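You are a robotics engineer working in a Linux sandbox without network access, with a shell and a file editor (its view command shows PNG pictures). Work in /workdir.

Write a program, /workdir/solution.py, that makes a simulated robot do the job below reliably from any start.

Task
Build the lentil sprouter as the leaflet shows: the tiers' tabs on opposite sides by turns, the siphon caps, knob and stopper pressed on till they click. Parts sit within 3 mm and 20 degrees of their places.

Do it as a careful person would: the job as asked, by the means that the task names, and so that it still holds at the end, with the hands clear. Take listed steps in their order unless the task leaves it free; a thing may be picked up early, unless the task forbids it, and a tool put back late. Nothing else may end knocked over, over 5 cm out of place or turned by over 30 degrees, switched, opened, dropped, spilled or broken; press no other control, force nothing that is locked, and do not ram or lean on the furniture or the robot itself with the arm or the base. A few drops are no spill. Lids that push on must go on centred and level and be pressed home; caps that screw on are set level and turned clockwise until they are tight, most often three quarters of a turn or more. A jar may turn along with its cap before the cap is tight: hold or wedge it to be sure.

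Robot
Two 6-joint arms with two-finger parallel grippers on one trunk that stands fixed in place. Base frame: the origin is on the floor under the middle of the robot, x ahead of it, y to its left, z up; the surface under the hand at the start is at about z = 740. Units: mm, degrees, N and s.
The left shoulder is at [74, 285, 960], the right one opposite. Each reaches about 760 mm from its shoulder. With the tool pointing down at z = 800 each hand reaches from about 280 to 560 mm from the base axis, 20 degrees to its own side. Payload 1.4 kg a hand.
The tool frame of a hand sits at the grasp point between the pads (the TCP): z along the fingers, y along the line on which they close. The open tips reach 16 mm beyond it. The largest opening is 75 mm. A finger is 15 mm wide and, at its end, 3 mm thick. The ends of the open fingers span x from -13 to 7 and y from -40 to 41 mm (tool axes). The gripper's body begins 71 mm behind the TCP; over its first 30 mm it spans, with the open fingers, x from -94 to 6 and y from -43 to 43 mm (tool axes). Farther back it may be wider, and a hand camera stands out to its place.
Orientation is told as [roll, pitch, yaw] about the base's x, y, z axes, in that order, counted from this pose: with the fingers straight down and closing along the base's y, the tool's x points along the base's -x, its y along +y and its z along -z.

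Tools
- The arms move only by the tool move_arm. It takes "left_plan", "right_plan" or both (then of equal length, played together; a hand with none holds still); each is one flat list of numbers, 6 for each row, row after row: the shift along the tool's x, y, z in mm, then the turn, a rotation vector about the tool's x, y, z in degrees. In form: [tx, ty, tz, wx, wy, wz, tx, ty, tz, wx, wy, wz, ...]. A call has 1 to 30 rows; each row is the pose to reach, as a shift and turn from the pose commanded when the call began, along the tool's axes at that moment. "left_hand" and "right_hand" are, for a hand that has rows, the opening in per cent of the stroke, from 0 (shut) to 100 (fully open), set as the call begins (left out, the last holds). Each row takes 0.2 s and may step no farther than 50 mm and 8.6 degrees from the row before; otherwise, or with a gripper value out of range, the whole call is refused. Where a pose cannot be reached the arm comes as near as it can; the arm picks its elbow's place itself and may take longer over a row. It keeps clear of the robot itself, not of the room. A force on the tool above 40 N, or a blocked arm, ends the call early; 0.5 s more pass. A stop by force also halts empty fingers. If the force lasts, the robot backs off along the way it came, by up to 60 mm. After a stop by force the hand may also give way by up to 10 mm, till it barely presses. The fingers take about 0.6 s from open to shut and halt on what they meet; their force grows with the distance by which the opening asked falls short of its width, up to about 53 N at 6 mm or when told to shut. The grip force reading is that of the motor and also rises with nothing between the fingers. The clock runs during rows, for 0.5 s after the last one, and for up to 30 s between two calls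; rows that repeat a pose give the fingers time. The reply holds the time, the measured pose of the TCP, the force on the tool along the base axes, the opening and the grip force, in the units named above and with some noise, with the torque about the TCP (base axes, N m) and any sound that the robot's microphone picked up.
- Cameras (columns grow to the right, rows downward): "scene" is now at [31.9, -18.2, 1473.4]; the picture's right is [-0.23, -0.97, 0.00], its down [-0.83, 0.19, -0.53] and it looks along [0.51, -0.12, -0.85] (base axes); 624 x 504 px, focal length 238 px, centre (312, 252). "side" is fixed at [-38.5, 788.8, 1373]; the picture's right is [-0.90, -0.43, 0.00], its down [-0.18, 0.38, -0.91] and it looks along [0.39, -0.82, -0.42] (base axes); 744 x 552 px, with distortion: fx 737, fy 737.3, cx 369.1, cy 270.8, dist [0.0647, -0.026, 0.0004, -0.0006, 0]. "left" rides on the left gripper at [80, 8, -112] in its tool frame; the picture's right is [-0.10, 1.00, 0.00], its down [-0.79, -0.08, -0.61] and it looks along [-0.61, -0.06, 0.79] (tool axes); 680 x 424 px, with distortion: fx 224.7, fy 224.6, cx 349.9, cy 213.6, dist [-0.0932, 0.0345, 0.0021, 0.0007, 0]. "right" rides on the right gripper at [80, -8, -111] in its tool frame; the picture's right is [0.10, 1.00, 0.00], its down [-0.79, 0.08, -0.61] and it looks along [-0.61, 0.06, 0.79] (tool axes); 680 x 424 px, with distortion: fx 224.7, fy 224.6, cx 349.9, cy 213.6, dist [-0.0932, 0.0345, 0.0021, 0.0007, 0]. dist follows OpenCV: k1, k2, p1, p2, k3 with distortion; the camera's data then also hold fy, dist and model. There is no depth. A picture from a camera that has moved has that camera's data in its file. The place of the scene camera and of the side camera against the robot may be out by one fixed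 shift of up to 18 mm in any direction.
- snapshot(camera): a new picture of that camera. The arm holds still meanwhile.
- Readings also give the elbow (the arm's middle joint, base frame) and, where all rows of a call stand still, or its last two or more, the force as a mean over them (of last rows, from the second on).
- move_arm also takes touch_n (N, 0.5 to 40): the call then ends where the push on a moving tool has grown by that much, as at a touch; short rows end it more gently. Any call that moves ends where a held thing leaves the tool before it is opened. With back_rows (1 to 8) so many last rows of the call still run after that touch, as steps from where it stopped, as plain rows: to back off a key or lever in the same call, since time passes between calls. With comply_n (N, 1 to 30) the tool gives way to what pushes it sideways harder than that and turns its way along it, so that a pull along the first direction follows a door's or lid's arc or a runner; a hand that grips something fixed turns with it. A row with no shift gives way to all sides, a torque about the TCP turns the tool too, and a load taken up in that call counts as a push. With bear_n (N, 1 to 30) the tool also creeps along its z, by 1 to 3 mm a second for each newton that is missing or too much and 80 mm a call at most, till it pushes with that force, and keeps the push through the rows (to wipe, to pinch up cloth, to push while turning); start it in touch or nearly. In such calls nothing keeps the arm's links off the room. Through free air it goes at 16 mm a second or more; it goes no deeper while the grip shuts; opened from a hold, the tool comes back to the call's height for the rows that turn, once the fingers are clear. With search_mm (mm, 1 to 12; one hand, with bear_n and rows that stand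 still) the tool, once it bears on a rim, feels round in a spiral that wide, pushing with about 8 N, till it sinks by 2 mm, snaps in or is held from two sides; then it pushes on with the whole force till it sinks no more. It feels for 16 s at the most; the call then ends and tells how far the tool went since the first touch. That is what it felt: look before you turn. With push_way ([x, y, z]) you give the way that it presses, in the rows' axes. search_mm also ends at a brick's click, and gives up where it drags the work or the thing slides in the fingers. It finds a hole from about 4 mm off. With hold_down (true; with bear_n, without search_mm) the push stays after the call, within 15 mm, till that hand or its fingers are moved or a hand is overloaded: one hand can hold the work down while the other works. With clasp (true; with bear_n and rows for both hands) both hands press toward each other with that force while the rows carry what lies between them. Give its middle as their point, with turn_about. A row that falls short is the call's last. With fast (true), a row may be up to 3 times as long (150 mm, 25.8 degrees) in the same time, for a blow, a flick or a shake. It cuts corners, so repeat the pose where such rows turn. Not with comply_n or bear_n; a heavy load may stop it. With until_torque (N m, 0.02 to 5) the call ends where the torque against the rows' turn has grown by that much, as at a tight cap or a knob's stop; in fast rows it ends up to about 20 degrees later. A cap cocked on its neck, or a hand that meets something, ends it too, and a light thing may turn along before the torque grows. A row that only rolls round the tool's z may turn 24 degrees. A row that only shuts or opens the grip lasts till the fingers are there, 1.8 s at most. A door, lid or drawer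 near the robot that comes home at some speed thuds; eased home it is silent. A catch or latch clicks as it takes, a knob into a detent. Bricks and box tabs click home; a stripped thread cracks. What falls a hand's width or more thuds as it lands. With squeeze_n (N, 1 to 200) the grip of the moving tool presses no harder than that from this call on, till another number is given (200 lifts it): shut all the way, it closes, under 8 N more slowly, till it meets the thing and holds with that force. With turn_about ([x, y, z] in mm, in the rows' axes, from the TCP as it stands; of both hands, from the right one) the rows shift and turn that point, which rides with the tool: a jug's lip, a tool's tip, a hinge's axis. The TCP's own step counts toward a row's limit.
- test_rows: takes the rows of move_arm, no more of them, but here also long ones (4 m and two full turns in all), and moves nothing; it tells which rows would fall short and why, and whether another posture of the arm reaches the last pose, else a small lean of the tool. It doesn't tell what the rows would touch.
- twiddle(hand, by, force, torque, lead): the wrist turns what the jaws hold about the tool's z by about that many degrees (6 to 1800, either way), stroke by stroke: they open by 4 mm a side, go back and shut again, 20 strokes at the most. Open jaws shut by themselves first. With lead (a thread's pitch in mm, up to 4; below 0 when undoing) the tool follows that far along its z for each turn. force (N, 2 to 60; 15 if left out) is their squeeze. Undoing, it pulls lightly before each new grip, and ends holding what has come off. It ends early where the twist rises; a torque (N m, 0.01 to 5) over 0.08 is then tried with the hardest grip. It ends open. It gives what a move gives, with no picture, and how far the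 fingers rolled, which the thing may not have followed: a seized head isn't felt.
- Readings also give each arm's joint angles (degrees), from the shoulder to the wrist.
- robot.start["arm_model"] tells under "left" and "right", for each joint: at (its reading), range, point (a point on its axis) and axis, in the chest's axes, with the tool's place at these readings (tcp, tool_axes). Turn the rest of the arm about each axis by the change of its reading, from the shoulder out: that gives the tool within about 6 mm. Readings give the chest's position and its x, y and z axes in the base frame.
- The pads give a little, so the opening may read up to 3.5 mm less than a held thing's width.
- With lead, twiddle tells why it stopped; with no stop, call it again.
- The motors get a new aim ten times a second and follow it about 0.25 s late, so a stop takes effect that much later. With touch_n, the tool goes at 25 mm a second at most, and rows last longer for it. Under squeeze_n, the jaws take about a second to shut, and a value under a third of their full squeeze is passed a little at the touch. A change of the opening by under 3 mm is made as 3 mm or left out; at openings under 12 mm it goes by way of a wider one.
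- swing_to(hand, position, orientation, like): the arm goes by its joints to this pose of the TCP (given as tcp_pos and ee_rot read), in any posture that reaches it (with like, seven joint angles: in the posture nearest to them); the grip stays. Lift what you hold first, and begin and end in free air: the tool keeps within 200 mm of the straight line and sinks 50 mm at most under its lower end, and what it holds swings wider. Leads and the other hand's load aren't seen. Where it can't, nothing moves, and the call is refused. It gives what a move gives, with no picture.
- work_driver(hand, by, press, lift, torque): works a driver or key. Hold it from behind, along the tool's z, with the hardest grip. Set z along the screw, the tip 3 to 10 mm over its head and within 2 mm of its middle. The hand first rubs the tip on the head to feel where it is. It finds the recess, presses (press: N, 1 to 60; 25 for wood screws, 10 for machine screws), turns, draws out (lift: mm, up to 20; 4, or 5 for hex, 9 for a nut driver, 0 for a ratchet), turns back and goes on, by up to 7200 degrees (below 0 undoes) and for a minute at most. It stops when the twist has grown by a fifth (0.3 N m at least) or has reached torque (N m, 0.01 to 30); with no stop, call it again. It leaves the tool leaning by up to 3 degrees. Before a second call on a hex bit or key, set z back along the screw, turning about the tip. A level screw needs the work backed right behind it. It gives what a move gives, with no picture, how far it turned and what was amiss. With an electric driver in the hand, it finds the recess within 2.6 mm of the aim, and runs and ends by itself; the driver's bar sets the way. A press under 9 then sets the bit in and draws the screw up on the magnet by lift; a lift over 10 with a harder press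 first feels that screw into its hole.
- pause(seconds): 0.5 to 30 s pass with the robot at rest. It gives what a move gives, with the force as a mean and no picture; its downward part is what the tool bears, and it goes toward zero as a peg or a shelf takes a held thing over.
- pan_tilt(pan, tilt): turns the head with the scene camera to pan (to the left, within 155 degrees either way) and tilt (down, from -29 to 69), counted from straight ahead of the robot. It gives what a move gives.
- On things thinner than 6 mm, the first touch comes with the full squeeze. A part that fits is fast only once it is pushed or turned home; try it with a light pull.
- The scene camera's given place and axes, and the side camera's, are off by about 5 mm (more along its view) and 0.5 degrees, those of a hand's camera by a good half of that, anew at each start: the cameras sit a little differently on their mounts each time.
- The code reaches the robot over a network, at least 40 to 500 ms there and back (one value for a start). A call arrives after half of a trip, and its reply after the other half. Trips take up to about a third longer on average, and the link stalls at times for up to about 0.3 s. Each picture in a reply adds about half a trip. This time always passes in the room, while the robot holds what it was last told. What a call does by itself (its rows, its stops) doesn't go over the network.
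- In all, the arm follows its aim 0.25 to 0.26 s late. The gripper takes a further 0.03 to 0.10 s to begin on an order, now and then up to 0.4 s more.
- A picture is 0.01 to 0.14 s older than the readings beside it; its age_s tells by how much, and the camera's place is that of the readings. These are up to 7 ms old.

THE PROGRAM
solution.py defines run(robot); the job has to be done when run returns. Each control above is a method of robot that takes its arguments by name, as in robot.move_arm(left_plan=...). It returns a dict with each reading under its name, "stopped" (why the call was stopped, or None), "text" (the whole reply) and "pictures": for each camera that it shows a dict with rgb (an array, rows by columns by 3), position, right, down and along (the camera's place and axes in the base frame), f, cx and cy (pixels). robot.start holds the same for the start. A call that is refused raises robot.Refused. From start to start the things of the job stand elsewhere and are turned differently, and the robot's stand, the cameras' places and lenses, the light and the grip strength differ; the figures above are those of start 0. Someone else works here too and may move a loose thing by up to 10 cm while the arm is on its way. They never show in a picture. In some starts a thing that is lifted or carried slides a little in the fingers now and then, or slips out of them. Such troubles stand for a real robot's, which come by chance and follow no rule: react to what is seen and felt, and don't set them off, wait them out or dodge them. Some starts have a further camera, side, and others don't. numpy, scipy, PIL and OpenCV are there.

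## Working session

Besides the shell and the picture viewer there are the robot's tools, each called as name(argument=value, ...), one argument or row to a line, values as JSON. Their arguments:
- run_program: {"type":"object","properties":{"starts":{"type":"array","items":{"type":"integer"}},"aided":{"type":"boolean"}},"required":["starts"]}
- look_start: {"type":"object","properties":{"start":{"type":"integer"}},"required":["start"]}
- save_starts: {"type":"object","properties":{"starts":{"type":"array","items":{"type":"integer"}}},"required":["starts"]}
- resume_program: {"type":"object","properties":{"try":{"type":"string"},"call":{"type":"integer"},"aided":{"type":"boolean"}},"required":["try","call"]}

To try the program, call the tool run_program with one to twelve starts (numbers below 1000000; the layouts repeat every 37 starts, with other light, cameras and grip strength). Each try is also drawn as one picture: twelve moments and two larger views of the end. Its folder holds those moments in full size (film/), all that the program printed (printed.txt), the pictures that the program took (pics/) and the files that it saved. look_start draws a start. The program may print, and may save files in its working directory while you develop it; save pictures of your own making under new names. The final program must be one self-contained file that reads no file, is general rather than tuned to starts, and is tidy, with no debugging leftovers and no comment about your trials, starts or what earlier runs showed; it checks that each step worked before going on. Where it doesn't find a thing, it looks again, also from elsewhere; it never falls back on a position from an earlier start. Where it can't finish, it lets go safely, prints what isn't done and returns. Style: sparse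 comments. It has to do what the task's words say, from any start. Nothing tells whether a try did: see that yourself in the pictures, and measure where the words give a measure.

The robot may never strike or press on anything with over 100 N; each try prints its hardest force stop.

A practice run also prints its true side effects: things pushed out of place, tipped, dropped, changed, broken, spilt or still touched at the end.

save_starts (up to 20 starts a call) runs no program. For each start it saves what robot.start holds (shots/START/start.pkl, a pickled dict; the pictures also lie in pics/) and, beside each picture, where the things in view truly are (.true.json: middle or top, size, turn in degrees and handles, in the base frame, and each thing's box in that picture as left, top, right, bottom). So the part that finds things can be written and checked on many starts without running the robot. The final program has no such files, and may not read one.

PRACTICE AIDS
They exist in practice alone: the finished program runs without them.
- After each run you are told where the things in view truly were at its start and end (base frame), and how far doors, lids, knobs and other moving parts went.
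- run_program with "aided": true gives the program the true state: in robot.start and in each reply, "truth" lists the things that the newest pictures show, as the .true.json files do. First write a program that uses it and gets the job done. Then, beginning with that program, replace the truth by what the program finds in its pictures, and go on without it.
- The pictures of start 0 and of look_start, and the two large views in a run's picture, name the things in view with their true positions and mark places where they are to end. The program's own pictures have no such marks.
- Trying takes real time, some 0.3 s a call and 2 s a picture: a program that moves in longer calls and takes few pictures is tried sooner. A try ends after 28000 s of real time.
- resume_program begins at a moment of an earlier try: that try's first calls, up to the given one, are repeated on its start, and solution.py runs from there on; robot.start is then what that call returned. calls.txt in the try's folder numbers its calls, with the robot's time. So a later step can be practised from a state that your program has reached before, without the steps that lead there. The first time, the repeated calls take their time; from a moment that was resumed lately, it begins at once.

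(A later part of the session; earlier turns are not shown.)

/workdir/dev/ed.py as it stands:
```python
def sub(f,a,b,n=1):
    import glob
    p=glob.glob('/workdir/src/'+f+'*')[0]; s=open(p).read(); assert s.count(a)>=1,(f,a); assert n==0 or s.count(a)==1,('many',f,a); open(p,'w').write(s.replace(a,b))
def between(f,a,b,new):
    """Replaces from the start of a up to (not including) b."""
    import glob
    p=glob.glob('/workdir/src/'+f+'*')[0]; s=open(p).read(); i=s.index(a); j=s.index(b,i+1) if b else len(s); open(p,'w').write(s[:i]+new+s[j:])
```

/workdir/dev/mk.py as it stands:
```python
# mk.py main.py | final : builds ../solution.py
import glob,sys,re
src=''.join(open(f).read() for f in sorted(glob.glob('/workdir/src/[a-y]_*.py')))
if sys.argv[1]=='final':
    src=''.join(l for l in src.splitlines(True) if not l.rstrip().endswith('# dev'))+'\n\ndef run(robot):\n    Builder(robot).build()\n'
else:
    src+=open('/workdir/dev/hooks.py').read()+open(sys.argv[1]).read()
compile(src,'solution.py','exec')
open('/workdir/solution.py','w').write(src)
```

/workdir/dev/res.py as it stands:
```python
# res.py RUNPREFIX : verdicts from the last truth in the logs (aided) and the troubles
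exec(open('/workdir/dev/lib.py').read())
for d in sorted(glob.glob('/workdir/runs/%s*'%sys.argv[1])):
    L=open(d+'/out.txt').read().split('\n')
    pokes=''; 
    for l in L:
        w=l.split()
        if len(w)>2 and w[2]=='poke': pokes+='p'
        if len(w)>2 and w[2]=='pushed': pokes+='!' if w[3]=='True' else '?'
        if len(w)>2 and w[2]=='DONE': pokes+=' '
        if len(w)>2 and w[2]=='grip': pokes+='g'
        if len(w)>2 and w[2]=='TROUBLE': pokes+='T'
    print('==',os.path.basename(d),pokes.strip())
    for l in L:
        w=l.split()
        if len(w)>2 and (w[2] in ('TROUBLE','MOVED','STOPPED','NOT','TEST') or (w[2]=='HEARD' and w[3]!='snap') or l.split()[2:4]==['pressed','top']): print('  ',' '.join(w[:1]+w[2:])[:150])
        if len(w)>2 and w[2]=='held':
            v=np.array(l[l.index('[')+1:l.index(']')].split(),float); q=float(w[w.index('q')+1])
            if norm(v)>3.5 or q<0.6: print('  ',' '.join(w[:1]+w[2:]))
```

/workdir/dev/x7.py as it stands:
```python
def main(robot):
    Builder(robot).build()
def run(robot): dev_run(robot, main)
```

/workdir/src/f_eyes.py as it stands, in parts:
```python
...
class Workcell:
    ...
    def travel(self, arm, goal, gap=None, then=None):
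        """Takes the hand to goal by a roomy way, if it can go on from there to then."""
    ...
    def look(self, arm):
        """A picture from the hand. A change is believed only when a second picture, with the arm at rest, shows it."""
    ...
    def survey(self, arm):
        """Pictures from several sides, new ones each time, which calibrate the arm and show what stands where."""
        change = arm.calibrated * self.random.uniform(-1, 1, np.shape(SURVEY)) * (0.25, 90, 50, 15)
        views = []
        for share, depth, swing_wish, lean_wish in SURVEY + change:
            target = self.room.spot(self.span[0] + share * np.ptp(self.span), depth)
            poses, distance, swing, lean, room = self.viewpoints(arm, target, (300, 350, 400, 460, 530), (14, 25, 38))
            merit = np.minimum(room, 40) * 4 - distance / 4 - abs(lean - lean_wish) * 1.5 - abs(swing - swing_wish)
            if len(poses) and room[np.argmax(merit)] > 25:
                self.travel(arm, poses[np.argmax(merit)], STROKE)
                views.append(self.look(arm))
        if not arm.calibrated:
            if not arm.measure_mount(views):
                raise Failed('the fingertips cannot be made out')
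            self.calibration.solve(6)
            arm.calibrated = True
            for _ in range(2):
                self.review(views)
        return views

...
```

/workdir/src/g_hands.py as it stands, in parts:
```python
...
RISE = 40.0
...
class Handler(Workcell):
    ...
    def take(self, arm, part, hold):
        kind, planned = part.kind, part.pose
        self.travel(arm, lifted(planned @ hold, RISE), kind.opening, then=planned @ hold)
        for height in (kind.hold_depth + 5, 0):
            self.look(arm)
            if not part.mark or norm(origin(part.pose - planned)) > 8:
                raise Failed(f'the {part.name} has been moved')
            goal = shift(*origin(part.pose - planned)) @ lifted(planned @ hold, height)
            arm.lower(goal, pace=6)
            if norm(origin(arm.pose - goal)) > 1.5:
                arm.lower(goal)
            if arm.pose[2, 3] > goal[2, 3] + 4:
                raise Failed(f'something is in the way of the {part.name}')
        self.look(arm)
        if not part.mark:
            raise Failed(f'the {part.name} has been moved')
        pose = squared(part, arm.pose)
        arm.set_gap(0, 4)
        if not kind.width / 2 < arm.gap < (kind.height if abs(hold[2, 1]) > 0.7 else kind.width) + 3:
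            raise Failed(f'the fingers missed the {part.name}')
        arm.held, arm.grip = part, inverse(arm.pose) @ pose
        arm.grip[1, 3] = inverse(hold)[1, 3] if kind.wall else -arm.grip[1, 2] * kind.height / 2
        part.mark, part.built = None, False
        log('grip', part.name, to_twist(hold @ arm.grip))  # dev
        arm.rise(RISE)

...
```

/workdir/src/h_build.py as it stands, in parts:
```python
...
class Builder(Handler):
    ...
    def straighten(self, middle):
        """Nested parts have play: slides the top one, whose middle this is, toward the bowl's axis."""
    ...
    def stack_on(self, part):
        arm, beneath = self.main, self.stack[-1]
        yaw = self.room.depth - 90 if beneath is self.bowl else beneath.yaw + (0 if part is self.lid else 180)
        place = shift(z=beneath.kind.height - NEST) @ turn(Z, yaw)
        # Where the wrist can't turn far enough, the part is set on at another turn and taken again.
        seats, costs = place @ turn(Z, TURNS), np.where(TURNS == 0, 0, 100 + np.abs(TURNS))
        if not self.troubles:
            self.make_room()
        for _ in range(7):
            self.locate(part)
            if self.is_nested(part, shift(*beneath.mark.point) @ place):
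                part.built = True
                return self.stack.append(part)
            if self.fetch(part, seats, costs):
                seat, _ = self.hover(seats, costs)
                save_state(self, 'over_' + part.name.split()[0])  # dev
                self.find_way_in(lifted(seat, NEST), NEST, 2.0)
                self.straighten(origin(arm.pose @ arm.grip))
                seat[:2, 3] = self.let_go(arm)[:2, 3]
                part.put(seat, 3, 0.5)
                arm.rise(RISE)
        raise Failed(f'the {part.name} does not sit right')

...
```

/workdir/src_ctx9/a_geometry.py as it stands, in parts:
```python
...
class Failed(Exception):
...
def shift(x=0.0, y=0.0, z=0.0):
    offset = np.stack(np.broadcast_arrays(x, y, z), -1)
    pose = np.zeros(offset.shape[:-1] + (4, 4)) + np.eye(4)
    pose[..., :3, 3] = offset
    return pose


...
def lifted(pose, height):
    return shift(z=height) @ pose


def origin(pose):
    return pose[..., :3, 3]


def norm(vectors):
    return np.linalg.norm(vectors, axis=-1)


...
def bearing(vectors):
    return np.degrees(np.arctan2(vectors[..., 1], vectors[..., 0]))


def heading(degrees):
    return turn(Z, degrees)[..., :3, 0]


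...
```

```bash
cd /workdir/dev; cat > e4.py <<'E'
from ed import *
sub('g_',"""        kind, planned = part.kind, part.pose
        self.travel(arm, lifted(planned @ hold, RISE), kind.opening, then=planned @ hold)
        for height in (kind.hold_depth + 5, 0):
            self.look(arm)
            if not part.mark or norm(origin(part.pose - planned)) > 8:
                raise Failed(f'the {part.name} has been moved')
""","""        kind, planned = part.kind, part.pose

        def look_again():
            self.look(arm)
            if not part.mark or norm(origin(part.pose - planned)) > 8:
                raise Failed(f'the {part.name} has been moved')

        self.travel(arm, lifted(planned @ hold, RISE), kind.opening, then=planned @ hold)
        for height in (kind.hold_depth + 5, 0):
            look_again()
""")
sub('g_',"""        self.look(arm)
        if not part.mark:
            raise Failed(f'the {part.name} has been moved')
        pose = squared""","""        look_again()
        pose = squared""")
sub('h_',"""                self.straighten(origin(arm.pose @ arm.grip))
""","""                # A part that is let go comes to rest about a millimetre farther from the wrist.
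                middle, wrist = origin(arm.pose @ arm.grip), origin(arm.pose @ shift(z=-120))
                self.straighten(middle + heading(bearing(middle - wrist)))
""")
E
python e4.py; python mk.py x7.py; python unused.py
```

```text
attrs {'debug', 'entry'}
def load_state
def run
def persistent_id
persistent_id {'s'}
def persistent_load
persistent_load {'s'}
undefined set()
```

run_program(
  starts=[101,102,103,104,105,106,107,108,110,112,132,137],
)

```text
start 101: the program ran to its end; ended at 740 s after 444 calls; force stops 0; side effects: none; picture: runs/046_start101/film.png
truly, at the start (base frame, mm): sprouter catch bowl middle [579.0, -260.0, 765.0], turned -89.0 degrees; green sprouting tier middle [611.0, -431.0, 761.0], turned -9.0 degrees; yellow sprouting tier middle [464.0, -33.0, 761.0], turned 37.0 degrees; orange sprouting tier middle [635.0, -50.0, 761.0], turned 31.0 degrees; sprouter lid middle [425.0, -483.0, 752.0], turned -38.0 degrees; siphon cap middle [415.0, -192.0, 751.0], turned -104.0 degrees; siphon cap middle [429.0, -285.0, 751.0], turned -115.0 degrees; siphon cap middle [475.0, -392.0, 749.0], turned 161.0 degrees; wooden lid knob middle [342.0, -137.0, 754.0], turned 170.0 degrees; filler stopper middle [349.0, -289.0, 752.0], turned -159.0 degrees; vent cap middle [378.0, 117.0, 748.0], turned -89.0 degrees; stuffer crosshead middle [472.0, 179.0, 751.0], turned -85.0 degrees; wing nut middle [381.0, 258.0, 750.0], turned -59.0 degrees; hand wheel middle [568.0, 115.0, 752.0], turned -89.0 degrees
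truly, at the end (base frame, mm): sprouter catch bowl middle [508.0, -162.0, 765.0], turned -90.0 degrees; green sprouting tier middle [509.0, -171.0, 805.0], turned -89.0 degrees; yellow sprouting tier middle [510.0, -152.0, 841.0], turned 88.0 degrees; orange sprouting tier middle [508.0, -172.0, 877.0], turned -96.0 degrees; sprouter lid middle [509.0, -161.0, 904.0], turned -97.0 degrees; siphon cap middle [509.0, -185.0, 805.0], turned -155.0 degrees; siphon cap middle [510.0, -138.0, 841.0], turned 43.0 degrees; siphon cap middle [506.0, -186.0, 877.0], turned -90.0 degrees; wooden lid knob middle [509.0, -161.0, 916.0], turned -86.0 degrees; filler stopper middle [505.0, -196.0, 915.0], turned -17.0 degrees; wing nut middle [380.0, 343.0, 750.0], turned -119.0 degrees; stuffing nozzle middle [410.0, 443.0, 751.0], turned -89.0 degrees; wing nut middle [381.0, 258.0, 750.0], turned -59.0 degrees; piston seal middle [472.0, 569.0, 745.0], turned -89.0 degrees
Trouble: the fingers missed the green tier.
The sprouter is built.
calls 444 time 739.5 cpu 92

start 102: the program ran to its end; ended at 636 s after 375 calls; force stops 0; side effects: none; picture: runs/046_start102/film.png
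truly, at the start (base frame, mm): sprouter catch bowl middle [508.0, -118.0, 765.0], turned -89.0 degrees; green sprouting tier middle [540.0, -290.0, 761.0], turned -9.0 degrees; yellow sprouting tier middle [382.0, 132.0, 761.0], turned 40.0 degrees; orange sprouting tier middle [536.0, 68.0, 761.0], turned 18.0 degrees; sprouter lid middle [333.0, -366.0, 752.0], turned 171.0 degrees; siphon cap middle [447.0, -5.0, 751.0], turned -111.0 degrees; siphon cap middle [381.0, -162.0, 751.0], turned -70.0 degrees; siphon cap middle [411.0, -224.0, 749.0], turned -152.0 degrees; wooden lid knob middle [310.0, -162.0, 754.0], turned 175.0 degrees; filler stopper middle [352.0, -234.0, 752.0], turned 55.0 degrees; vent cap middle [307.0, 259.0, 748.0], turned -89.0 degrees; hand wheel middle [497.0, 257.0, 752.0], turned -89.0 degrees; stuffer crosshead middle [402.0, 320.0, 751.0], turned -85.0 degrees; wing nut middle [310.0, 399.0, 750.0], turned -59.0 degrees
truly, at the end (base frame, mm): sprouter catch bowl middle [508.0, -118.0, 765.0], turned -89.0 degrees; green sprouting tier middle [509.0, -129.0, 805.0], turned -90.0 degrees; yellow sprouting tier middle [508.0, -110.0, 841.0], turned 92.0 degrees; orange sprouting tier middle [508.0, -129.0, 877.0], turned -88.0 degrees; sprouter lid middle [508.0, -119.0, 904.0], turned -88.0 degrees; siphon cap middle [507.0, -96.0, 841.0], turned -78.0 degrees; siphon cap middle [508.0, -143.0, 877.0], turned 51.0 degrees; siphon cap middle [509.0, -143.0, 805.0], turned 16.0 degrees; wooden lid knob middle [508.0, -119.0, 916.0], turned -72.0 degrees; filler stopper middle [510.0, -154.0, 915.0], turned 177.0 degrees; wing nut middle [309.0, 484.0, 750.0], turned -119.0 degrees; wing nut middle [310.0, 399.0, 750.0],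 turned -59.0 degrees; stuffing nozzle middle [339.0, 584.0, 751.0], turned -89.0 degrees; vent cap middle [307.0, 259.0, 748.0], turned -89.0 degrees; stuffer crosshead middle [402.0, 320.0, 751.0], turned -85.0 degrees; stuffer stand middle [500.0, 512.0, 824.0], turned -89.0 degrees
The sprouter is built.
calls 375 time 635.7 cpu 83

start 103: the program ran to its end; ended at 704 s after 454 calls; force stops 0; side effects: none; picture: runs/046_start103/film.png
truly, at the start (base frame, mm): sprouter catch bowl middle [507.0, -263.0, 765.0], turned -112.0 degrees; green sprouting tier middle [540.0, -431.0, 761.0], turned -9.0 degrees; yellow sprouting tier middle [379.0, -12.0, 761.0], turned -144.0 degrees; orange sprouting tier middle [535.0, -87.0, 761.0], turned 11.0 degrees; sprouter lid middle [360.0, -513.0, 752.0], turned -32.0 degrees; siphon cap middle [359.0, -143.0, 749.0], turned -128.0 degrees; siphon cap middle [371.0, -302.0, 749.0], turned 70.0 degrees; siphon cap middle [449.0, -356.0, 749.0], turned 71.0 degrees; wooden lid knob middle [299.0, -120.0, 754.0], turned -76.0 degrees; filler stopper middle [317.0, -406.0, 752.0], turned -108.0 degrees; vent cap middle [307.0, 118.0, 748.0], turned -89.0 degrees; stuffer crosshead middle [401.0, 179.0, 751.0], turned -85.0 degrees; hand wheel middle [497.0, 115.0, 752.0], turned -89.0 degrees; wing nut middle [310.0, 258.0, 750.0], turned -59.0 degrees; stuffer piston middle [541.0, 211.0, 822.0], turned -149.0 degrees; wing nut middle [309.0, 343.0, 750.0], turned -119.0 degrees
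truly, at the end (base frame, mm): sprouter catch bowl middle [507.0, -263.0, 765.0], turned -112.0 degrees; green sprouting tier middle [507.0, -274.0, 805.0], turned -89.0 degrees; yellow sprouting tier middle [507.0, -254.0, 841.0], turned 90.0 degrees; orange sprouting tier middle [507.0, -274.0, 877.0], turned -90.0 degrees; sprouter lid middle [508.0, -263.0, 904.0], turned -90.0 degrees; siphon cap middle [507.0, -288.0, 877.0], turned -12.0 degrees; siphon cap middle [506.0, -240.0, 841.0], turned -67.0 degrees; siphon cap middle [508.0, -288.0, 805.0], turned -85.0 degrees; wooden lid knob middle [508.0, -263.0, 916.0], turned 35.0 degrees; filler stopper middle [508.0, -298.0, 915.0], turned 62.0 degrees; stuffing nozzle middle [339.0, 443.0, 751.0], turned -89.0 degrees; wing nut middle [309.0, 343.0, 750.0], turned -119.0 degrees; wing nut middle [310.0, 258.0, 750.0], turned -59.0 degrees; piston seal middle [401.0, 569.0, 745.0], turned -89.0 degrees
Trouble: the siphon cap slipped out of the fingers.
The sprouter is built.
calls 454 time 703.9 cpu 112

start 104: the program ran to its end; ended at 700 s after 413 calls; force stops 0; side effects: none; picture: runs/046_start104/film.png
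truly, at the start (base frame, mm): sprouter catch bowl middle [508.0, -118.0, 765.0], turned -89.0 degrees; green sprouting tier middle [540.0, -290.0, 761.0], turned -9.0 degrees; yellow sprouting tier middle [353.0, 117.0, 761.0], turned 82.0 degrees; orange sprouting tier middle [526.0, 65.0, 761.0], turned 33.0 degrees; sprouter lid middle [372.0, -372.0, 752.0], turned -19.0 degrees; siphon cap middle [430.0, -11.0, 749.0], turned -70.0 degrees; siphon cap middle [409.0, -215.0, 751.0], turned -91.0 degrees; siphon cap middle [346.0, -203.0, 751.0], turned -87.0 degrees; wooden lid knob middle [357.0, -55.0, 754.0], turned -125.0 degrees; filler stopper middle [332.0, -151.0, 752.0], turned 170.0 degrees; wing nut middle [310.0, 399.0, 750.0], turned -59.0 degrees; wing nut middle [309.0, 484.0, 750.0], turned -119.0 degrees; stuffer crosshead middle [402.0, 320.0, 751.0], turned -85.0 degrees; vent cap middle [307.0, 259.0, 748.0], turned -89.0 degrees; stuffing nozzle middle [339.0, 584.0, 751.0], turned -89.0 degrees; stuffer piston middle [541.0, 352.0, 822.0], turned -149.0 degrees
truly, at the end (base frame, mm): sprouter catch bowl middle [508.0, -118.0, 765.0], turned -89.0 degrees; green sprouting tier middle [508.0, -129.0, 805.0], turned -89.0 degrees; yellow sprouting tier middle [507.0, -109.0, 841.0], turned 92.0 degrees; orange sprouting tier middle [508.0, -128.0, 877.0], turned -86.0 degrees; sprouter lid middle [507.0, -119.0, 904.0], turned -85.0 degrees; siphon cap middle [508.0, -143.0, 805.0], turned 93.0 degrees; siphon cap middle [506.0, -95.0, 841.0], turned 61.0 degrees; siphon cap middle [509.0, -142.0, 877.0], turned 66.0 degrees; wooden lid knob middle [507.0, -119.0, 916.0], turned -21.0 degrees; filler stopper middle [510.0, -153.0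, 915.0], turned -75.0 degrees; wing nut middle [309.0, 484.0, 750.0], turned -119.0 degrees; wing nut middle [310.0, 399.0, 750.0], turned -59.0 degrees; stuffing nozzle middle [339.0, 584.0, 751.0], turned -89.0 degrees; vent cap middle [307.0, 259.0, 748.0], turned -89.0 degrees; stuffer crosshead middle [402.0, 320.0, 751.0], turned -85.0 degrees; stuffer stand middle [500.0, 512.0, 824.0], turned -89.0 degrees
The sprouter is built.
calls 413 time 699.4 cpu 75

start 105: the program ran to its end; ended at 886 s after 438 calls; force stops 0; side effects: none; picture: runs/046_start105/film.png
truly, at the start (base frame, mm): sprouter catch bowl middle [579.0, -189.0, 765.0], turned -89.0 degrees; green sprouting tier middle [611.0, -360.0, 761.0], turned -9.0 degrees; yellow sprouting tier middle [420.0, 13.0, 761.0], turned 72.0 degrees; orange sprouting tier middle [606.0, -17.0, 761.0], turned 11.0 degrees; sprouter lid middle [435.0, -408.0, 752.0], turned -129.0 degrees; siphon cap middle [507.0, -92.0, 749.0], turned 124.0 degrees; siphon cap middle [432.0, -174.0, 751.0], turned -93.0 degrees; siphon cap middle [375.0, -160.0, 749.0], turned -7.0 degrees; wooden lid knob middle [419.0, -259.0, 754.0], turned -42.0 degrees; filler stopper middle [395.0, -204.0, 752.0], turned -118.0 degrees; wing nut middle [380.0, 413.0, 750.0], turned -119.0 degrees; wing nut middle [381.0, 328.0, 750.0], turned -59.0 degrees; stuffing nozzle middle [410.0, 514.0, 751.0], turned -89.0 degrees; vent cap middle [378.0, 188.0, 748.0], turned -89.0 degrees; stuffer crosshead middle [472.0, 250.0, 751.0], turned -85.0 degrees; stuffer stand middle [570.0, 441.0, 824.0], turned -89.0 degrees
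truly, at the end (base frame, mm): sprouter catch bowl middle [530.0, -217.0, 765.0], turned -91.0 degrees; green sprouting tier middle [531.0, -227.0, 805.0], turned -92.0 degrees; yellow sprouting tier middle [532.0, -208.0, 841.0], turned 86.0 degrees; orange sprouting tier middle [531.0, -228.0, 877.0], turned -93.0 degrees; sprouter lid middle [530.0, -218.0, 904.0], turned -95.0 degrees; siphon cap middle [530.0, -241.0, 805.0], turned -86.0 degrees; siphon cap middle [533.0, -194.0, 841.0], turned 81.0 degrees; siphon cap middle [530.0, -242.0, 877.0], turned -6.0 degrees; wooden lid knob middle [530.0, -218.0, 916.0], turned 3.0 degrees; filler stopper middle [527.0, -253.0, 915.0], turned 5.0 degrees; wing nut middle [380.0, 413.0, 750.0], turned -119.0 degrees; wing nut middle [381.0, 328.0, 750.0], turned -59.0 degrees; stuffing nozzle middle [410.0, 514.0, 751.0], turned -89.0 degrees; vent cap middle [378.0, 188.0, 748.0], turned -89.0 degrees
Trouble: the siphon cap has been moved.
The sprouter is built.
calls 438 time 885.5 cpu 117

start 106: the program ran to its end; ended at 748 s after 413 calls; force stops 0; side effects: none; picture: runs/046_start106/film.png
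truly, at the start (base frame, mm): sprouter catch bowl middle [508.0, -118.0, 765.0], turned -89.0 degrees; green sprouting tier middle [561.0, -355.0, 761.0], turned 141.0 degrees; yellow sprouting tier middle [366.0, 122.0, 761.0], turned 36.0 degrees; orange sprouting tier middle [535.0, 54.0, 761.0], turned 11.0 degrees; sprouter lid middle [336.0, -306.0, 752.0], turned 62.0 degrees; siphon cap middle [352.0, -18.0, 751.0], turned -94.0 degrees; siphon cap middle [344.0, -83.0, 749.0], turned 107.0 degrees; siphon cap middle [326.0, -155.0, 749.0], turned -139.0 degrees; wooden lid knob middle [285.0, -107.0, 754.0], turned -26.0 degrees; filler stopper middle [277.0, -229.0, 752.0], turned -43.0 degrees; vent cap middle [307.0, 259.0, 748.0], turned -89.0 degrees; hand wheel middle [497.0, 257.0, 752.0], turned -89.0 degrees; stuffer crosshead middle [402.0, 320.0, 751.0], turned -85.0 degrees; wing nut middle [310.0, 399.0, 750.0], turned -59.0 degrees; stuffer piston middle [541.0, 352.0, 822.0], turned -149.0 degrees
truly, at the end (base frame, mm): sprouter catch bowl middle [508.0, -118.0, 765.0], turned -89.0 degrees; green sprouting tier middle [509.0, -128.0, 805.0], turned -87.0 degrees; yellow sprouting tier middle [507.0, -108.0, 841.0], turned 96.0 degrees; orange sprouting tier middle [509.0, -128.0, 877.0], turned -82.0 degrees; sprouter lid middle [508.0, -118.0, 904.0], turned -82.0 degrees; siphon cap middle [511.0, -142.0, 877.0], turned -37.0 degrees; siphon cap middle [510.0, -141.0, 805.0], turned 74.0 degrees; siphon cap middle [506.0, -95.0, 841.0], turned -80.0 degrees; wooden lid knob middle [508.0, -118.0, 916.0], turned -39.0 degrees; filler stopper middle [513.0, -153.0, 915.0], turned 85.0 degrees; wing nut middle [309.0, 484.0, 750.0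], turned -119.0 degrees; wing nut middle [310.0, 399.0, 750.0], turned -59.0 degrees; stuffing nozzle middle [339.0, 584.0, 751.0], turned -89.0 degrees; vent cap middle [307.0, 259.0, 748.0], turned -89.0 degrees; stuffer crosshead middle [402.0, 320.0, 751.0], turned -85.0 degrees; stuffer stand middle [500.0, 512.0, 824.0], turned -89.0 degrees
The sprouter is built.
calls 413 time 747.4 cpu 89

start 107: the program ran to its end; ended at 580 s after 394 calls; force stops 0; side effects: none; picture: runs/046_start107/film.png
truly, at the start (base frame, mm): sprouter catch bowl middle [508.0, -189.0, 765.0], turned -89.0 degrees; green sprouting tier middle [543.0, -364.0, 761.0], turned -17.0 degrees; yellow sprouting tier middle [355.0, 49.0, 761.0], turned 38.0 degrees; orange sprouting tier middle [546.0, 47.0, 761.0], turned 41.0 degrees; sprouter lid middle [356.0, -406.0, 752.0], turned 36.0 degrees; siphon cap middle [413.0, -78.0, 751.0], turned -93.0 degrees; siphon cap middle [372.0, -183.0, 751.0], turned -81.0 degrees; siphon cap middle [409.0, -259.0, 749.0], turned -43.0 degrees; wooden lid knob middle [300.0, -160.0, 754.0], turned 127.0 degrees; filler stopper middle [351.0, -252.0, 752.0], turned 117.0 degrees; wing nut middle [310.0, 328.0, 750.0], turned -59.0 degrees; wing nut middle [309.0, 413.0, 750.0], turned -119.0 degrees; stuffing nozzle middle [339.0, 514.0, 751.0], turned -89.0 degrees; stuffer crosshead middle [402.0, 250.0, 751.0], turned -85.0 degrees; vent cap middle [307.0, 188.0, 748.0], turned -89.0 degrees; stuffer stand middle [500.0, 441.0, 824.0], turned -89.0 degrees
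truly, at the end (base frame, mm): sprouter catch bowl middle [508.0, -189.0, 765.0], turned -89.0 degrees; green sprouting tier middle [509.0, -199.0, 805.0], turned -90.0 degrees; yellow sprouting tier middle [509.0, -180.0, 841.0], turned 89.0 degrees; orange sprouting tier middle [508.0, -200.0, 877.0], turned -89.0 degrees; sprouter lid middle [508.0, -190.0, 904.0], turned -89.0 degrees; siphon cap middle [509.0, -214.0, 877.0], turned -44.0 degrees; siphon cap middle [510.0, -166.0, 841.0], turned -52.0 degrees; siphon cap middle [509.0, -213.0, 805.0], turned 87.0 degrees; wooden lid knob middle [508.0, -190.0, 916.0], turned -118.0 degrees; filler stopper middle [509.0, -225.0, 915.0], turned -115.0 degrees; wing nut middle [309.0, 413.0, 750.0], turned -119.0 degrees; stuffing nozzle middle [339.0, 514.0, 751.0], turned -89.0 degrees; wing nut middle [310.0, 328.0, 750.0], turned -59.0 degrees; piston seal middle [401.0, 640.0, 745.0], turned -89.0 degrees; vent cap middle [307.0, 188.0, 748.0], turned -89.0 degrees; stuffer crosshead middle [402.0, 250.0, 751.0], turned -85.0 degrees
Trouble: the fingers missed the orange tier.
The sprouter is built.
calls 394 time 580.3 cpu 75

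start 108: the program ran to its end; ended at 663 s after 412 calls; force stops 0; side effects: none; picture: runs/046_start108/film.png
truly, at the start (base frame, mm): sprouter catch bowl middle [499.0, -109.0, 765.0], turned -80.0 degrees; green sprouting tier middle [540.0, -290.0, 761.0], turned -9.0 degrees; yellow sprouting tier middle [359.0, 132.0, 761.0], turned 57.0 degrees; orange sprouting tier middle [533.0, 66.0, 761.0], turned 11.0 degrees; sprouter lid middle [364.0, -361.0, 752.0], turned 145.0 degrees; siphon cap middle [375.0, -184.0, 749.0], turned 103.0 degrees; siphon cap middle [390.0, -6.0, 749.0], turned -46.0 degrees; siphon cap middle [288.0, -82.0, 749.0], turned -145.0 degrees; wooden lid knob middle [320.0, -10.0, 754.0], turned 119.0 degrees; filler stopper middle [273.0, 9.0, 752.0], turned 122.0 degrees; wing nut middle [310.0, 399.0, 750.0], turned -59.0 degrees; wing nut middle [309.0, 484.0, 750.0], turned -119.0 degrees; stuffer crosshead middle [402.0, 320.0, 751.0], turned -85.0 degrees; vent cap middle [307.0, 259.0, 748.0], turned -89.0 degrees; stuffing nozzle middle [339.0, 584.0, 751.0], turned -89.0 degrees; stuffer stand middle [500.0, 512.0, 824.0], turned -89.0 degrees
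truly, at the end (base frame, mm): sprouter catch bowl middle [499.0, -109.0, 765.0], turned -80.0 degrees; green sprouting tier middle [500.0, -119.0, 805.0], turned -92.0 degrees; yellow sprouting tier middle [499.0, -99.0, 841.0], turned 90.0 degrees; orange sprouting tier middle [499.0, -119.0, 877.0], turned -88.0 degrees; sprouter lid middle [499.0, -108.0, 904.0], turned -88.0 degrees; siphon cap middle [499.0, -133.0, 805.0], turned 60.0 degrees; siphon cap middle [499.0, -85.0, 841.0], turned 66.0 degrees; siphon cap middle [499.0, -133.0, 877.0], turned -124.0 degrees; wooden lid knob middle [499.0, -108.0, 916.0], turned -150.0 degrees; filler stopper middle [501.0, -143.0, 915.0], turned 103.0 degrees; wing nut middle [309.0, 484.0, 750.0], turned -119.0 degrees; wing nut middle [310.0, 399.0, 750.0], turned -59.0 degrees; stuffing nozzle middle [339.0, 584.0, 751.0], turned -89.0 degrees; vent cap middle [307.0, 259.0, 748.0], turned -89.0 degrees; stuffer crosshead middle [402.0, 320.0, 751.0], turned -85.0 degrees; stuffer stand middle [500.0, 512.0, 824.0], turned -89.0 degrees
The sprouter is built.
calls 412 time 662.9 cpu 104

start 110: the program ran to its end; ended at 651 s after 431 calls; force stops 0; side effects: none; picture: runs/046_start110/film.png
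truly, at the start (base frame, mm): sprouter catch bowl middle [538.0, 161.0, 765.0], turned -20.0 degrees; green sprouting tier middle [687.0, 77.0, 761.0], turned 36.0 degrees; yellow sprouting tier middle [279.0, 231.0, 761.0], turned 107.0 degrees; orange sprouting tier middle [444.0, 313.0, 761.0], turned 72.0 degrees; sprouter lid middle [577.0, -61.0, 752.0], turned -20.0 degrees; siphon cap middle [411.0, 170.0, 749.0], turned 8.0 degrees; siphon cap middle [423.0, 50.0, 749.0], turned 73.0 degrees; siphon cap middle [559.0, 38.0, 749.0], turned -68.0 degrees; wooden lid knob middle [366.0, 71.0, 754.0], turned 167.0 degrees; filler stopper middle [497.0, 48.0, 752.0], turned 112.0 degrees; hand wheel middle [270.0, 433.0, 752.0], turned -44.0 degrees; stuffer crosshead middle [157.0, 410.0, 751.0], turned -40.0 degrees; stuffer piston middle [234.0, 532.0, 822.0], turned -104.0 degrees; wing nut middle [37.0, 402.0, 750.0], turned -14.0 degrees; leaflet middle [716.0, 354.0, 873.0], turned -44.0 degrees
truly, at the end (base frame, mm): sprouter catch bowl middle [538.0, 161.0, 765.0], turned -19.0 degrees; green sprouting tier middle [546.0, 155.0, 805.0], turned -39.0 degrees; yellow sprouting tier middle [531.0, 168.0, 841.0], turned 138.0 degrees; orange sprouting tier middle [546.0, 154.0, 877.0], turned -45.0 degrees; sprouter lid middle [540.0, 160.0, 904.0], turned -45.0 degrees; siphon cap middle [521.0, 177.0, 841.0], turned -70.0 degrees; siphon cap middle [556.0, 144.0, 877.0], turned 156.0 degrees; siphon cap middle [557.0, 146.0, 805.0], turned 80.0 degrees; wooden lid knob middle [540.0, 160.0, 916.0], turned -88.0 degrees; filler stopper middle [564.0, 136.0, 915.0], turned 128.0 degrees; stuffer crosshead middle [157.0, 410.0, 751.0], turned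 -40.0 degrees; hand wheel middle [270.0, 433.0, 752.0], turned -44.0 degrees; wing nut middle [37.0, 402.0, 750.0], turned -14.0 degrees; stuffer piston middle [234.0, 532.0, 822.0], turned -104.0 degrees
Trouble: something is in the way of the green tier.
Trouble: something is in the way of the green tier.
The sprouter is built.
calls 431 time 650.8 cpu 93

start 112: the program ran to its end; ended at 735 s after 431 calls; force stops 0; side effects: none; picture: runs/046_start112/film.png
truly, at the start (base frame, mm): sprouter catch bowl middle [543.0, 176.0, 765.0], turned -44.0 degrees; green sprouting tier middle [687.0, 77.0, 761.0], turned 36.0 degrees; yellow sprouting tier middle [266.0, 249.0, 761.0], turned -96.0 degrees; orange sprouting tier middle [433.0, 318.0, 761.0], turned 51.0 degrees; sprouter lid middle [577.0, -106.0, 752.0], turned 67.0 degrees; siphon cap middle [400.0, 149.0, 749.0], turned 26.0 degrees; siphon cap middle [564.0, 37.0, 751.0], turned -45.0 degrees; siphon cap middle [424.0, 82.0, 749.0], turned 67.0 degrees; wooden lid knob middle [437.0, -30.0, 754.0], turned -25.0 degrees; filler stopper middle [377.0, 46.0, 752.0], turned 62.0 degrees; hand wheel middle [270.0, 433.0, 752.0], turned -44.0 degrees; stuffer crosshead middle [157.0, 410.0, 751.0], turned -40.0 degrees; stuffer piston middle [234.0, 532.0, 822.0], turned -104.0 degrees
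truly, at the end (base frame, mm): sprouter catch bowl middle [543.0, 175.0, 765.0], turned -44.0 degrees; green sprouting tier middle [551.0, 168.0, 805.0], turned -43.0 degrees; yellow sprouting tier middle [537.0, 181.0, 841.0], turned 138.0 degrees; orange sprouting tier middle [552.0, 168.0, 877.0], turned -45.0 degrees; sprouter lid middle [546.0, 174.0, 904.0], turned -45.0 degrees; siphon cap middle [562.0, 159.0, 805.0], turned -69.0 degrees; siphon cap middle [562.0, 158.0, 877.0], turned -40.0 degrees; siphon cap middle [526.0, 190.0, 841.0], turned -63.0 degrees; wooden lid knob middle [546.0, 174.0, 916.0], turned 79.0 degrees; filler stopper middle [571.0, 149.0, 915.0], turned 148.0 degrees; hand wheel middle [270.0, 433.0, 752.0], turned -44.0 degrees; stuffer crosshead middle [157.0, 410.0, 751.0], turned -40.0 degrees; stuffer piston middle [234.0, 532.0, 822.0], turned -104.0 degrees
The sprouter is built.
calls 431 time 734.9 cpu 87

start 132: the program ran to its end; ended at 770 s after 452 calls; force stops 0; side effects: none; picture: runs/046_start132/film.png
truly, at the start (base frame, mm): sprouter catch bowl middle [576.0, -261.0, 765.0], turned -106.0 degrees; green sprouting tier middle [611.0, -431.0, 761.0], turned -9.0 degrees; yellow sprouting tier middle [430.0, -61.0, 761.0], turned 72.0 degrees; orange sprouting tier middle [661.0, -8.0, 761.0], turned -134.0 degrees; sprouter lid middle [400.0, -403.0, 752.0], turned 143.0 degrees; siphon cap middle [518.0, -126.0, 749.0], turned 179.0 degrees; siphon cap middle [468.0, -230.0, 751.0], turned -99.0 degrees; siphon cap middle [451.0, -310.0, 749.0], turned -147.0 degrees; wooden lid knob middle [367.0, -180.0, 754.0], turned 149.0 degrees; filler stopper middle [356.0,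 -230.0, 752.0], turned -43.0 degrees; wing nut middle [380.0, 343.0, 750.0], turned -119.0 degrees; wing nut middle [381.0, 258.0, 750.0], turned -59.0 degrees; stuffing nozzle middle [410.0, 443.0, 751.0], turned -89.0 degrees; stuffer crosshead middle [472.0, 179.0, 751.0], turned -85.0 degrees; vent cap middle [378.0, 117.0, 748.0], turned -89.0 degrees; stuffer stand middle [570.0, 370.0, 824.0], turned -89.0 degrees
truly, at the end (base frame, mm): sprouter catch bowl middle [576.0, -261.0, 765.0], turned -106.0 degrees; green sprouting tier middle [577.0, -271.0, 805.0], turned -89.0 degrees; yellow sprouting tier middle [576.0, -252.0, 841.0], turned 91.0 degrees; orange sprouting tier middle [575.0, -272.0, 877.0], turned -88.0 degrees; sprouter lid middle [576.0, -262.0, 904.0], turned -87.0 degrees; siphon cap middle [576.0, -238.0, 841.0], turned -149.0 degrees; siphon cap middle [576.0, -286.0, 877.0], turned -129.0 degrees; siphon cap middle [577.0, -285.0, 805.0], turned 71.0 degrees; wooden lid knob middle [576.0, -262.0, 916.0], turned -178.0 degrees; filler stopper middle [578.0, -297.0, 915.0], turned 70.0 degrees; wing nut middle [380.0, 343.0, 750.0], turned -119.0 degrees; stuffing nozzle middle [410.0, 443.0, 751.0], turned -89.0 degrees; wing nut middle [381.0, 258.0, 750.0], turned -59.0 degrees; piston seal middle [472.0, 569.0, 745.0], turned -89.0 degrees
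The sprouter is built.
calls 452 time 770.0 cpu 108

start 137: the program ran to its end; ended at 873 s after 446 calls; force stops 0; side effects: none; picture: runs/046_start137/film.png
truly, at the start (base frame, mm): sprouter catch bowl middle [543.0, 176.0, 765.0], turned -44.0 degrees; green sprouting tier middle [687.0, 77.0, 761.0], turned 36.0 degrees; yellow sprouting tier middle [256.0, 244.0, 761.0], turned 137.0 degrees; orange sprouting tier middle [454.0, 314.0, 761.0], turned 83.0 degrees; sprouter lid middle [578.0, -61.0, 752.0], turned -24.0 degrees; siphon cap middle [390.0, 155.0, 749.0], turned 140.0 degrees; siphon cap middle [426.0, 212.0, 749.0], turned 102.0 degrees; siphon cap middle [533.0, 57.0, 749.0], turned -146.0 degrees; wooden lid knob middle [417.0, 32.0, 754.0], turned -51.0 degrees; filler stopper middle [472.0, 6.0, 752.0], turned -80.0 degrees; hand wheel middle [270.0, 433.0, 752.0], turned -44.0 degrees; stuffer piston middle [234.0, 532.0, 822.0], turned -104.0 degrees; stuffer crosshead middle [157.0, 410.0, 751.0], turned -40.0 degrees; leaflet middle [716.0, 354.0, 873.0], turned -44.0 degrees; stuffer stand middle [92.0, 615.0, 824.0], turned -44.0 degrees
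truly, at the end (base frame, mm): sprouter catch bowl middle [543.0, 176.0, 765.0], turned -44.0 degrees; green sprouting tier middle [549.0, 168.0, 805.0], turned -49.0 degrees; yellow sprouting tier middle [535.0, 183.0, 841.0], turned 129.0 degrees; orange sprouting tier middle [548.0, 168.0, 877.0], turned -53.0 degrees; sprouter lid middle [541.0, 177.0, 904.0], turned -52.0 degrees; siphon cap middle [557.0, 157.0, 877.0], turned 179.0 degrees; siphon cap middle [527.0, 194.0, 841.0], turned -64.0 degrees; siphon cap middle [558.0, 158.0, 805.0], turned -132.0 degrees; wooden lid knob middle [541.0, 177.0, 916.0], turned 38.0 degrees; filler stopper middle [563.0, 149.0, 915.0], turned -33.0 degrees; stuffer crosshead middle [157.0, 410.0, 751.0], turned -40.0 degrees; hand wheel middle [270.0, 433.0, 752.0], turned -44.0 degrees; stuffer piston middle [234.0, 532.0, 822.0], turned -104.0 degrees
The sprouter is built.
calls 446 time 872.7 cpu 114
```

```bash
cd /workdir/dev; python res.py 046 | grep -v " held " | cut -c1-200; for s in 101 107; do f=/workdir/runs/046_start$s/out.txt; n=$(grep -m1 TROUBLE $f | awk '{print $1}'); echo "--- $s"; awk -v n=$n '$1>=n-14 && $1<=n+8' $f | grep -E "sight (green|orange)|play|TROUB|MOVED|choose|find" | cut -c1-190; done
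```

```text
== 046_start101 g Tgp gp! gp gp! gp ggp! gp gpppp! gpp!
   59 TROUBLE the fingers missed the green tier
   64 MOVED [('green tier', array([-51.01, -3.93, 0.52]))] GONE [] of 1
   66 MOVED [('green tier', array([-51.13, -3.86, 0.54]))] GONE [] of 1
   203 MOVED [] GONE ['siphon cap'] of 0
   205 MOVED [] GONE ['siphon cap'] of 0
== 046_start102 gp gggp! gp gp! gp gp! gp gp! gp!
== 046_start103 gp ggp! gp ggp! gp ggTgp! gp gp! gp!
   277 HEARD thud
   277 TROUBLE the siphon cap slipped out of the fingers
== 046_start104 gp ggp! gp gp! gpgp gp! gpgp gp! gp!
== 046_start105 g gp gggp! gp gp! gp Tggp! gp gp! gp!
   267 MOVED [('siphon cap', array([ 79.05, -16.34, -0.8 ]))] GONE [] of 3
   269 MOVED [('siphon cap', array([ 79.02, -16.44, -0.9 ]))] GONE [] of 3
   269 TROUBLE the siphon cap has been moved
== 046_start106 gp ggp! gp ggp! gp gp! gpgp gpp! gp!
== 046_start107 gp ggpppp! gp gp! Tgp gp! gp gp! gp!
   212 TROUBLE the fingers missed the orange tier
   217 MOVED [('orange tier', array([-49.38, 39.21, 0.98]))] GONE [] of 1
   219 MOVED [('orange tier', array([-49.34, 39.16, 0.99]))] GONE [] of 1
== 046_start108 gp ggp! gp ggp! gp ggp! gp gp! gpp!
== 046_start110 TTgp ggp! gp ggp! gp ggp! gp gpp! gp!
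   34 TROUBLE something is in the way of the green tier
   47 TROUBLE something is in the way of the green tier
== 046_start112 gp ggp! gp ggp! gp gp! gpgp gpp! gpp!
   23 MOVED [('yellow tier', array([-16.15, -7.64, -1.93]))] GONE [] of 3
   63 MOVED [] GONE ['siphon cap', 'siphon cap', 'siphon cap', 'stopper'] of 0
== 046_start132 gp gggp! gp gggp! gp gp! gp gpppp! gp!
== 046_start137 gp gggp! gp ggp! gp ggp! gp gp! gp!
--- 101
 45   97.7   play right 5 {} -> [ 464.51 -182.13  822.73] err [ 0.45 -0.03  2.18 -0.1   0.    0.  ] F [ 0.   0.3 -0.7] gap 24.4 None None []
 47  103.4   play right 22 {} -> [ 526.47 -163.59  851.63] err [-0.93  0.64 -2.27 -0.16 -0.17 -0.36] F [-1.9 -0.5 -0.5] gap 24.4 None None []
 48  103.4     sight orange tier  d 312 shown 0.62 q 1.00 [ 0.16 -1.74  0.25]
 50  109.5   play right 14 {} -> [ 607.11 -438.05  861.65] err [ 2.4  -1.28 -0.57  0.39  0.31  0.13] F [ 1.  -0.1 -0.1] gap 24.4 None None []
 51  109.5     sight green tier   d 205 shown 0.95 q 0.86 [ 1.73 -1.79  1.99]
 51  109.5 choose right green tier 243 merit 254 of 469, cost 0 lean 15 [-11.73  63.51  52.4   60.67  76.68 -71.83] [ 22.57  56.3   55.98  57.51 100.58  40.41]
 53  115.8   play right 20 {'right_hand': 32.0} -> [ 561.35 -415.4   821.7 ] err [-0.5  -2.42 -2.4   0.95 -0.08  0.3 ] F [ 0.3 -0.1  0.5] gap 24.4 None None []
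 54  115.8     sight green tier   d 195 shown 0.85
 55  118.0   play right 3 {'touch_n': 5.0} -> [ 558.39 -413.85  804.08] err [ 0.18  0.69  0.05 -0.46 -0.05 -0.12] F [ 1.4 -0.8 -0.6] gap 24.4 None None []
 56  118.0     sight green tier   d 181 shown 0.82
 57  120.3   play right 5 {'touch_n': 5.0} -> [ 558.91 -413.12  780.14] err [-0.99  0.5  -0.72 -0.07 -0.18 -0.39] F [-0.3  0.3  0. ] gap 24.4 None None []
 58  120.3     sight green tier   d 165 shown 0.82
 59  122.5   play right 4 {'right_hand': 0.0} -> [ 559.05 -412.71  780.04] err [-0.16  0.14  0.45 -0.02  0.   -0.1 ] F [0.2 0.1 0.4] gap 0.0 None None []
 59  122.5 TROUBLE the fingers missed the green tier 
 60  124.0   play right 3 {'right_hand': 40.0} -> [ 558.86 -412.71  779.84] err [ 0.14  0.17  0.17  0.    0.   -0.  ] F [0.1 0.8 1.4] gap 30.0 None None []
 61  125.8   play right 5 {} -> [ 559.36 -412.16  815.58] err [ 0.31 -0.2   4.29 -0.1   0.    0.  ] F [ 0.8 -0.5  0.1] gap 30.0 None None []
 63  131.0   play right 20 {} -> [ 608.   -436.24  862.02] err [ 1.5   0.82 -0.53 -0.24  0.31 -0.09] F [ 1.9 -0.5  0.3] gap 30.0 None None []
 64  131.0     sight green tier   d 205 shown 0.97 q 0.94 [-51.01  -3.93   0.52]
 64  131.0     MOVED [('green tier', array([-51.01,  -3.93,   0.52]))] GONE [] of 1
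 66  132.8     sight green tier   d 205 shown 0.97 q 0.94 [-51.13  -3.86   0.54]
 66  132.8     MOVED [('green tier', array([-51.13,  -3.86,   0.54]))] GONE [] of 1
 66  132.8 choose right green tier 331 merit 254 of 469, cost 0 lean 15 [-20.49  64.92  50.11  52.36  85.74 -21.6 ] [ 18.96  39.95  85.36  58.03 105.45  97.9 ]
--- 107
201  311.3   play right 2 {'touch_n': 5.0} -> [486.1   45.21 805.29] err [-1.38  0.2  -2.18 -0.09 -0.   -0.  ] F [-1.5 -0.6  0.3] gap 23.9 None None []
202  312.1   play right 1 {'touch_n': 5.0} -> [487.64  47.74 803.62] err [-1.89 -0.86  1.01  0.25 -0.33 -0.36] F [0.5 0.7 0. ] gap 23.9 None None []
206  315.9   play right 5 {'touch_n': 5.0} -> [488.63  48.81 783.13] err [-6.09 -1.95 -0.95  0.21 -1.27 -0.71] F [ 2.3  1.9 -0.3] gap 23.9 stopped in row 5 (right hand): the force on the too
207  316.9   play right 2 {'touch_n': 5.0} -> [487.42  46.66 782.12] err [-3.79 -1.   -2.08 -0.24 -0.41 -0.1 ] F [-0.6 -0.2  2.2] gap 23.9 None None []
208  317.9   play right 2 {'touch_n': 5.0} -> [486.74  48.02 780.98] err [-3.81 -0.06 -0.41 -0.07 -0.53 -0.28] F [-0.2 -1.3  5.4] gap 23.8 None None []
212  321.2   play right 4 {'right_hand': 0.0} -> [486.31  46.52 778.77] err [2.67 0.33 0.2  0.38 0.3  0.04] F [ 0.9 -0.4  3.3] gap 0.0 None None []
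212  321.2 TROUBLE the fingers missed the orange tier 
213  322.6   play right 3 {'right_hand': 40.0} -> [485.11  45.83 777.5 ] err [ 1.49  1.17  0.13 -0.19  0.42  0.22] F [-0.8 -1.1  1.6] gap 30.0 None None []
214  324.2   play right 5 {} -> [483.31  43.65 810.69] err [ 6.75  1.87  2.58 -0.37  0.95  0.65] F [ 0.1 -0.3 -0.9] gap 30.0 None None []
216  328.0   play right 14 {} -> [542.03  38.45 866.  ] err [-2.33 -0.87 -2.55  0.04 -0.23  0.04] F [-2.6 -1.5  0.3] gap 30.0 None None []
217  328.0     sight orange tier  d 206 shown 0.90 q 0.95 [-49.38  39.21   0.98]
217  328.0     MOVED [('orange tier', array([-49.38,  39.21,   0.98]))] GONE [] of 1
219  329.6     sight orange tier  d 206 shown 0.90 q 0.95 [-49.34  39.16   0.99]
219  329.6     MOVED [('orange tier', array([-49.34,  39.16,   0.99]))] GONE [] of 1
219  329.6 choose right orange tier 229 merit 252 of 467, cost 0 lean 20 [ 42.48  63.9   50.96  56.4   72.06 -69.23] [ 21.42  44.52  61.11  58.52 104.    36.92]
```

```bash
cd /workdir/dev; cat > t9.py <<'E'
import glob,re
n=0
for f in sorted(glob.glob('/workdir/runs/04[1-6]*/out.txt')):
    L=open(f).read().split('\n')
    for i,l in enumerate(L):
        m=re.search(r'choose \w+ (\w+ tier|lid|bowl)',l)
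        if not m: continue
        s=[]; end='?'
        for k in L[i+1:i+200]:
            if ' grip ' in k or 'TROUBLE' in k or 'choose' in k: end=k.split()[2]; break
            if 'sight '+m.group(1) in k: s.append('q' if ' q ' in k else '-')
        n+=1
        if '-' in s or len(s)<3: print(f[14:26],m.group(1),''.join(s),end)
print(n)
E
python t9.py | cut -c1-60 | awk '{k=$2" "$(NF-1)" "$NF; c[k]++} END{for(k in c) print c[k],k}' | sort -k2; awk '$1>=26 && $1<=62' /workdir/runs/046_start110/out.txt | grep -E "sight (green)|play|TROUB|MOVED|choose|find" | cut -c1-230
```

```text
1  253 253
1 green --- TROUBLE
1 green -q-qq TROUBLE
2 green q TROUBLE
7 green q grip
1 green qq TROUBLE
10 green qq grip
1 lid q grip
1 lid q-q grip
1 lid qq TROUBLE
5 lid qq grip
7 orange q grip
22 orange qq grip
1 orange tier TROUBLE
3 orange tier grip
1 yellow q grip
1 yellow qq grip
 26   50.2     sight green tier   d 318 shown 0.60 q 0.97 [0.96 0.54 0.4 ]
 28   54.7   play left 10 {} -> [650.87  95.82 838.29] err [ 1.24  0.79 -0.92 -0.27  0.68  0.18] F [0.7 0.6 0.8] gap 75.1 None None []
 29   54.7     sight green tier   d 205 shown 0.88 q 0.95 [ 0.62 -3.04  1.66]
 29   54.7 choose left green tier 21 merit 242 of 457, cost 0 lean 45 [-22.58  71.12  45.37  28.24  60.04 -39.37] [ -4.09  44.49  86.06  16.36 124.01  38.34]
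 31   58.6   play left 13 {'left_hand': 32.0} -> [662.53 129.58 818.19] err [-1.65 -2.94  1.84  0.59 -0.24  0.23] F [ 2.4 -1.  -0.1] gap 23.8 None None []
 32   58.6     sight green tier   d 171 shown 0.95 q 0.92 [-0.22 -0.88  1.13]
 33   60.0   play left 3 {'touch_n': 5.0} -> [656.12 132.01 798.62] err [ 4.66  2.33  1.81 -0.11  0.34  0.23] F [ 0.6  0.1 -0.2] gap 23.8 None None []
 34   61.0   play left 2 {'touch_n': 5.0} -> [662.   130.6  808.24] err [-5.32 -1.92 -1.65  0.16 -0.4  -0.35] F [-1.9  0.8 -0.2] gap 23.8 None None []
 34   61.0 TROUBLE something is in the way of the green tier 
 35   62.3   play left 3 {'left_hand': 40.0} -> [658.94 131.99 803.6 ] err [ 4.71  2.83  1.71 -0.46  0.41  0.11] F [ 2.7 -1.5 -0.2] gap 29.7 None None []
 36   63.9   play left 5 {} -> [660.46 130.95 846.63] err [-2.74 -1.74 -1.51  0.42 -0.42 -0.25] F [-0.4  1.   0.3] gap 29.7 None None []
 38   67.5   play left 13 {} -> [650.38  94.73 834.9 ] err [ 3.98  0.5   1.33 -0.41  0.7  -0.41] F [ 2.2 -1.6 -0.9] gap 29.7 None None []
 39   67.5     sight green tier   d 203 shown 0.88 q 0.95 [2.24 1.74 1.63]
 41   70.7   play left 10 {} -> [647.49 127.14 858.73] err [-2.85  1.43 -2.17 -0.2  -0.51  0.45] F [ 0.   0.  -0.8] gap 29.7 None None []
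 42   70.7     sight green tier   d 234 shown 0.90 q 0.94 [1.45 0.87 0.63]
 42   70.7 choose left green tier 20 merit 222 of 437, cost 0 lean 45 [-26.34  77.29  34.51  23.1   81.86 -12.03] [ -5.67  43.76  84.38  50.22 135.77  86.35]
 44   74.2   play left 11 {'left_hand': 32.0} -> [672.34  28.55 819.4 ] err [-2.53 -2.29  1.02  0.3  -0.03  0.26] F [-2.4  1.3 -0.5] gap 23.8 None None []
 45   74.2     sight green tier   d 166 shown 0.95 q 0.87 [ 3.   -2.97  4.16]
 46   75.6   play left 3 {'touch_n': 5.0} -> [666.45  33.09 799.55] err [ 5.71  1.22 -0.52 -0.21  0.69  0.35] F [ 3.1 -1.1 -0.9] gap 23.8 None None []
 47   76.6   play left 2 {'touch_n': 5.0} -> [673.64  30.55 808.41] err [-5.9  -0.18 -1.43  0.11 -0.86 -0.31] F [-2.5  2.3  0.7] gap 23.8 None None []
 47   76.6 TROUBLE something is in the way of the green tier 
 48   78.0   play left 3 {'left_hand': 40.0} -> [673.03  30.95 807.32] err [ 1.25  0.33  0.26  0.    0.2  -0.02] F [ 0.8 -0.5  0.7] gap 29.7 None None []
 49   79.2   play left 3 {} -> [671.68  31.68 828.65] err [ 2.92  0.57  0.81 -0.03  0.3   0.04] F [ 2.6 -1.2 -1.1] gap 29.7 None None []
 51   81.1   play left 5 {} -> [649.83  93.72 835.67] err [ 4.27 -1.1   0.1  -0.27  0.38 -0.33] F [ 2.8 -1.2  0.2] gap 29.7 None None []
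 52   81.1     sight green tier   d 204 shown 0.88 q 0.95 [ 0.95 -1.    1.25]
 52   81.1 choose left green tier 19 merit 181 of 396, cost 0 lean 45 [-22.74  71.74  43.78  29.8   59.23 -40.63] [ -4.11  44.47  85.99  16.3  123.9   38.41]
 54   85.4   play left 13 {'left_hand': 32.0} -> [662.95 129.13 823.7 ] err [-5.86 -3.41 -1.73  0.86 -0.28  0.09] F [-2.7  1.6 -0.4] gap 23.8 None None []
 55   85.4     sight green tier   d 173 shown 0.95 q 0.88 [-1.12 -0.67 -0.21]
 56   87.0   play left 4 {'touch_n': 5.0} -> [659.82 130.72 803.02] err [-0.55 -0.42  0.91  0.11  0.04 -0.01] F [-1.9  1.5  0.8] gap 23.8 None None []
 57   87.0     sight green tier   d 167 shown 0.93 q 0.85 [-1.19 -1.02 -0.25]
 58   88.8   play left 5 {'touch_n': 5.0} -> [654.82 132.46 775.06] err [ 3.97  3.46  0.44 -0.51  0.35  0.15] F [-0.3  1.   0.2] gap 23.8 None None []
 59   89.8   play left 2 {'touch_n': 5.0} -> [660.82 128.6  781.15] err [-2.69 -2.96 -1.24  0.15 -0.49 -0.43] F [-2.7  0.5 -0.2] gap 23.8 None None []
```

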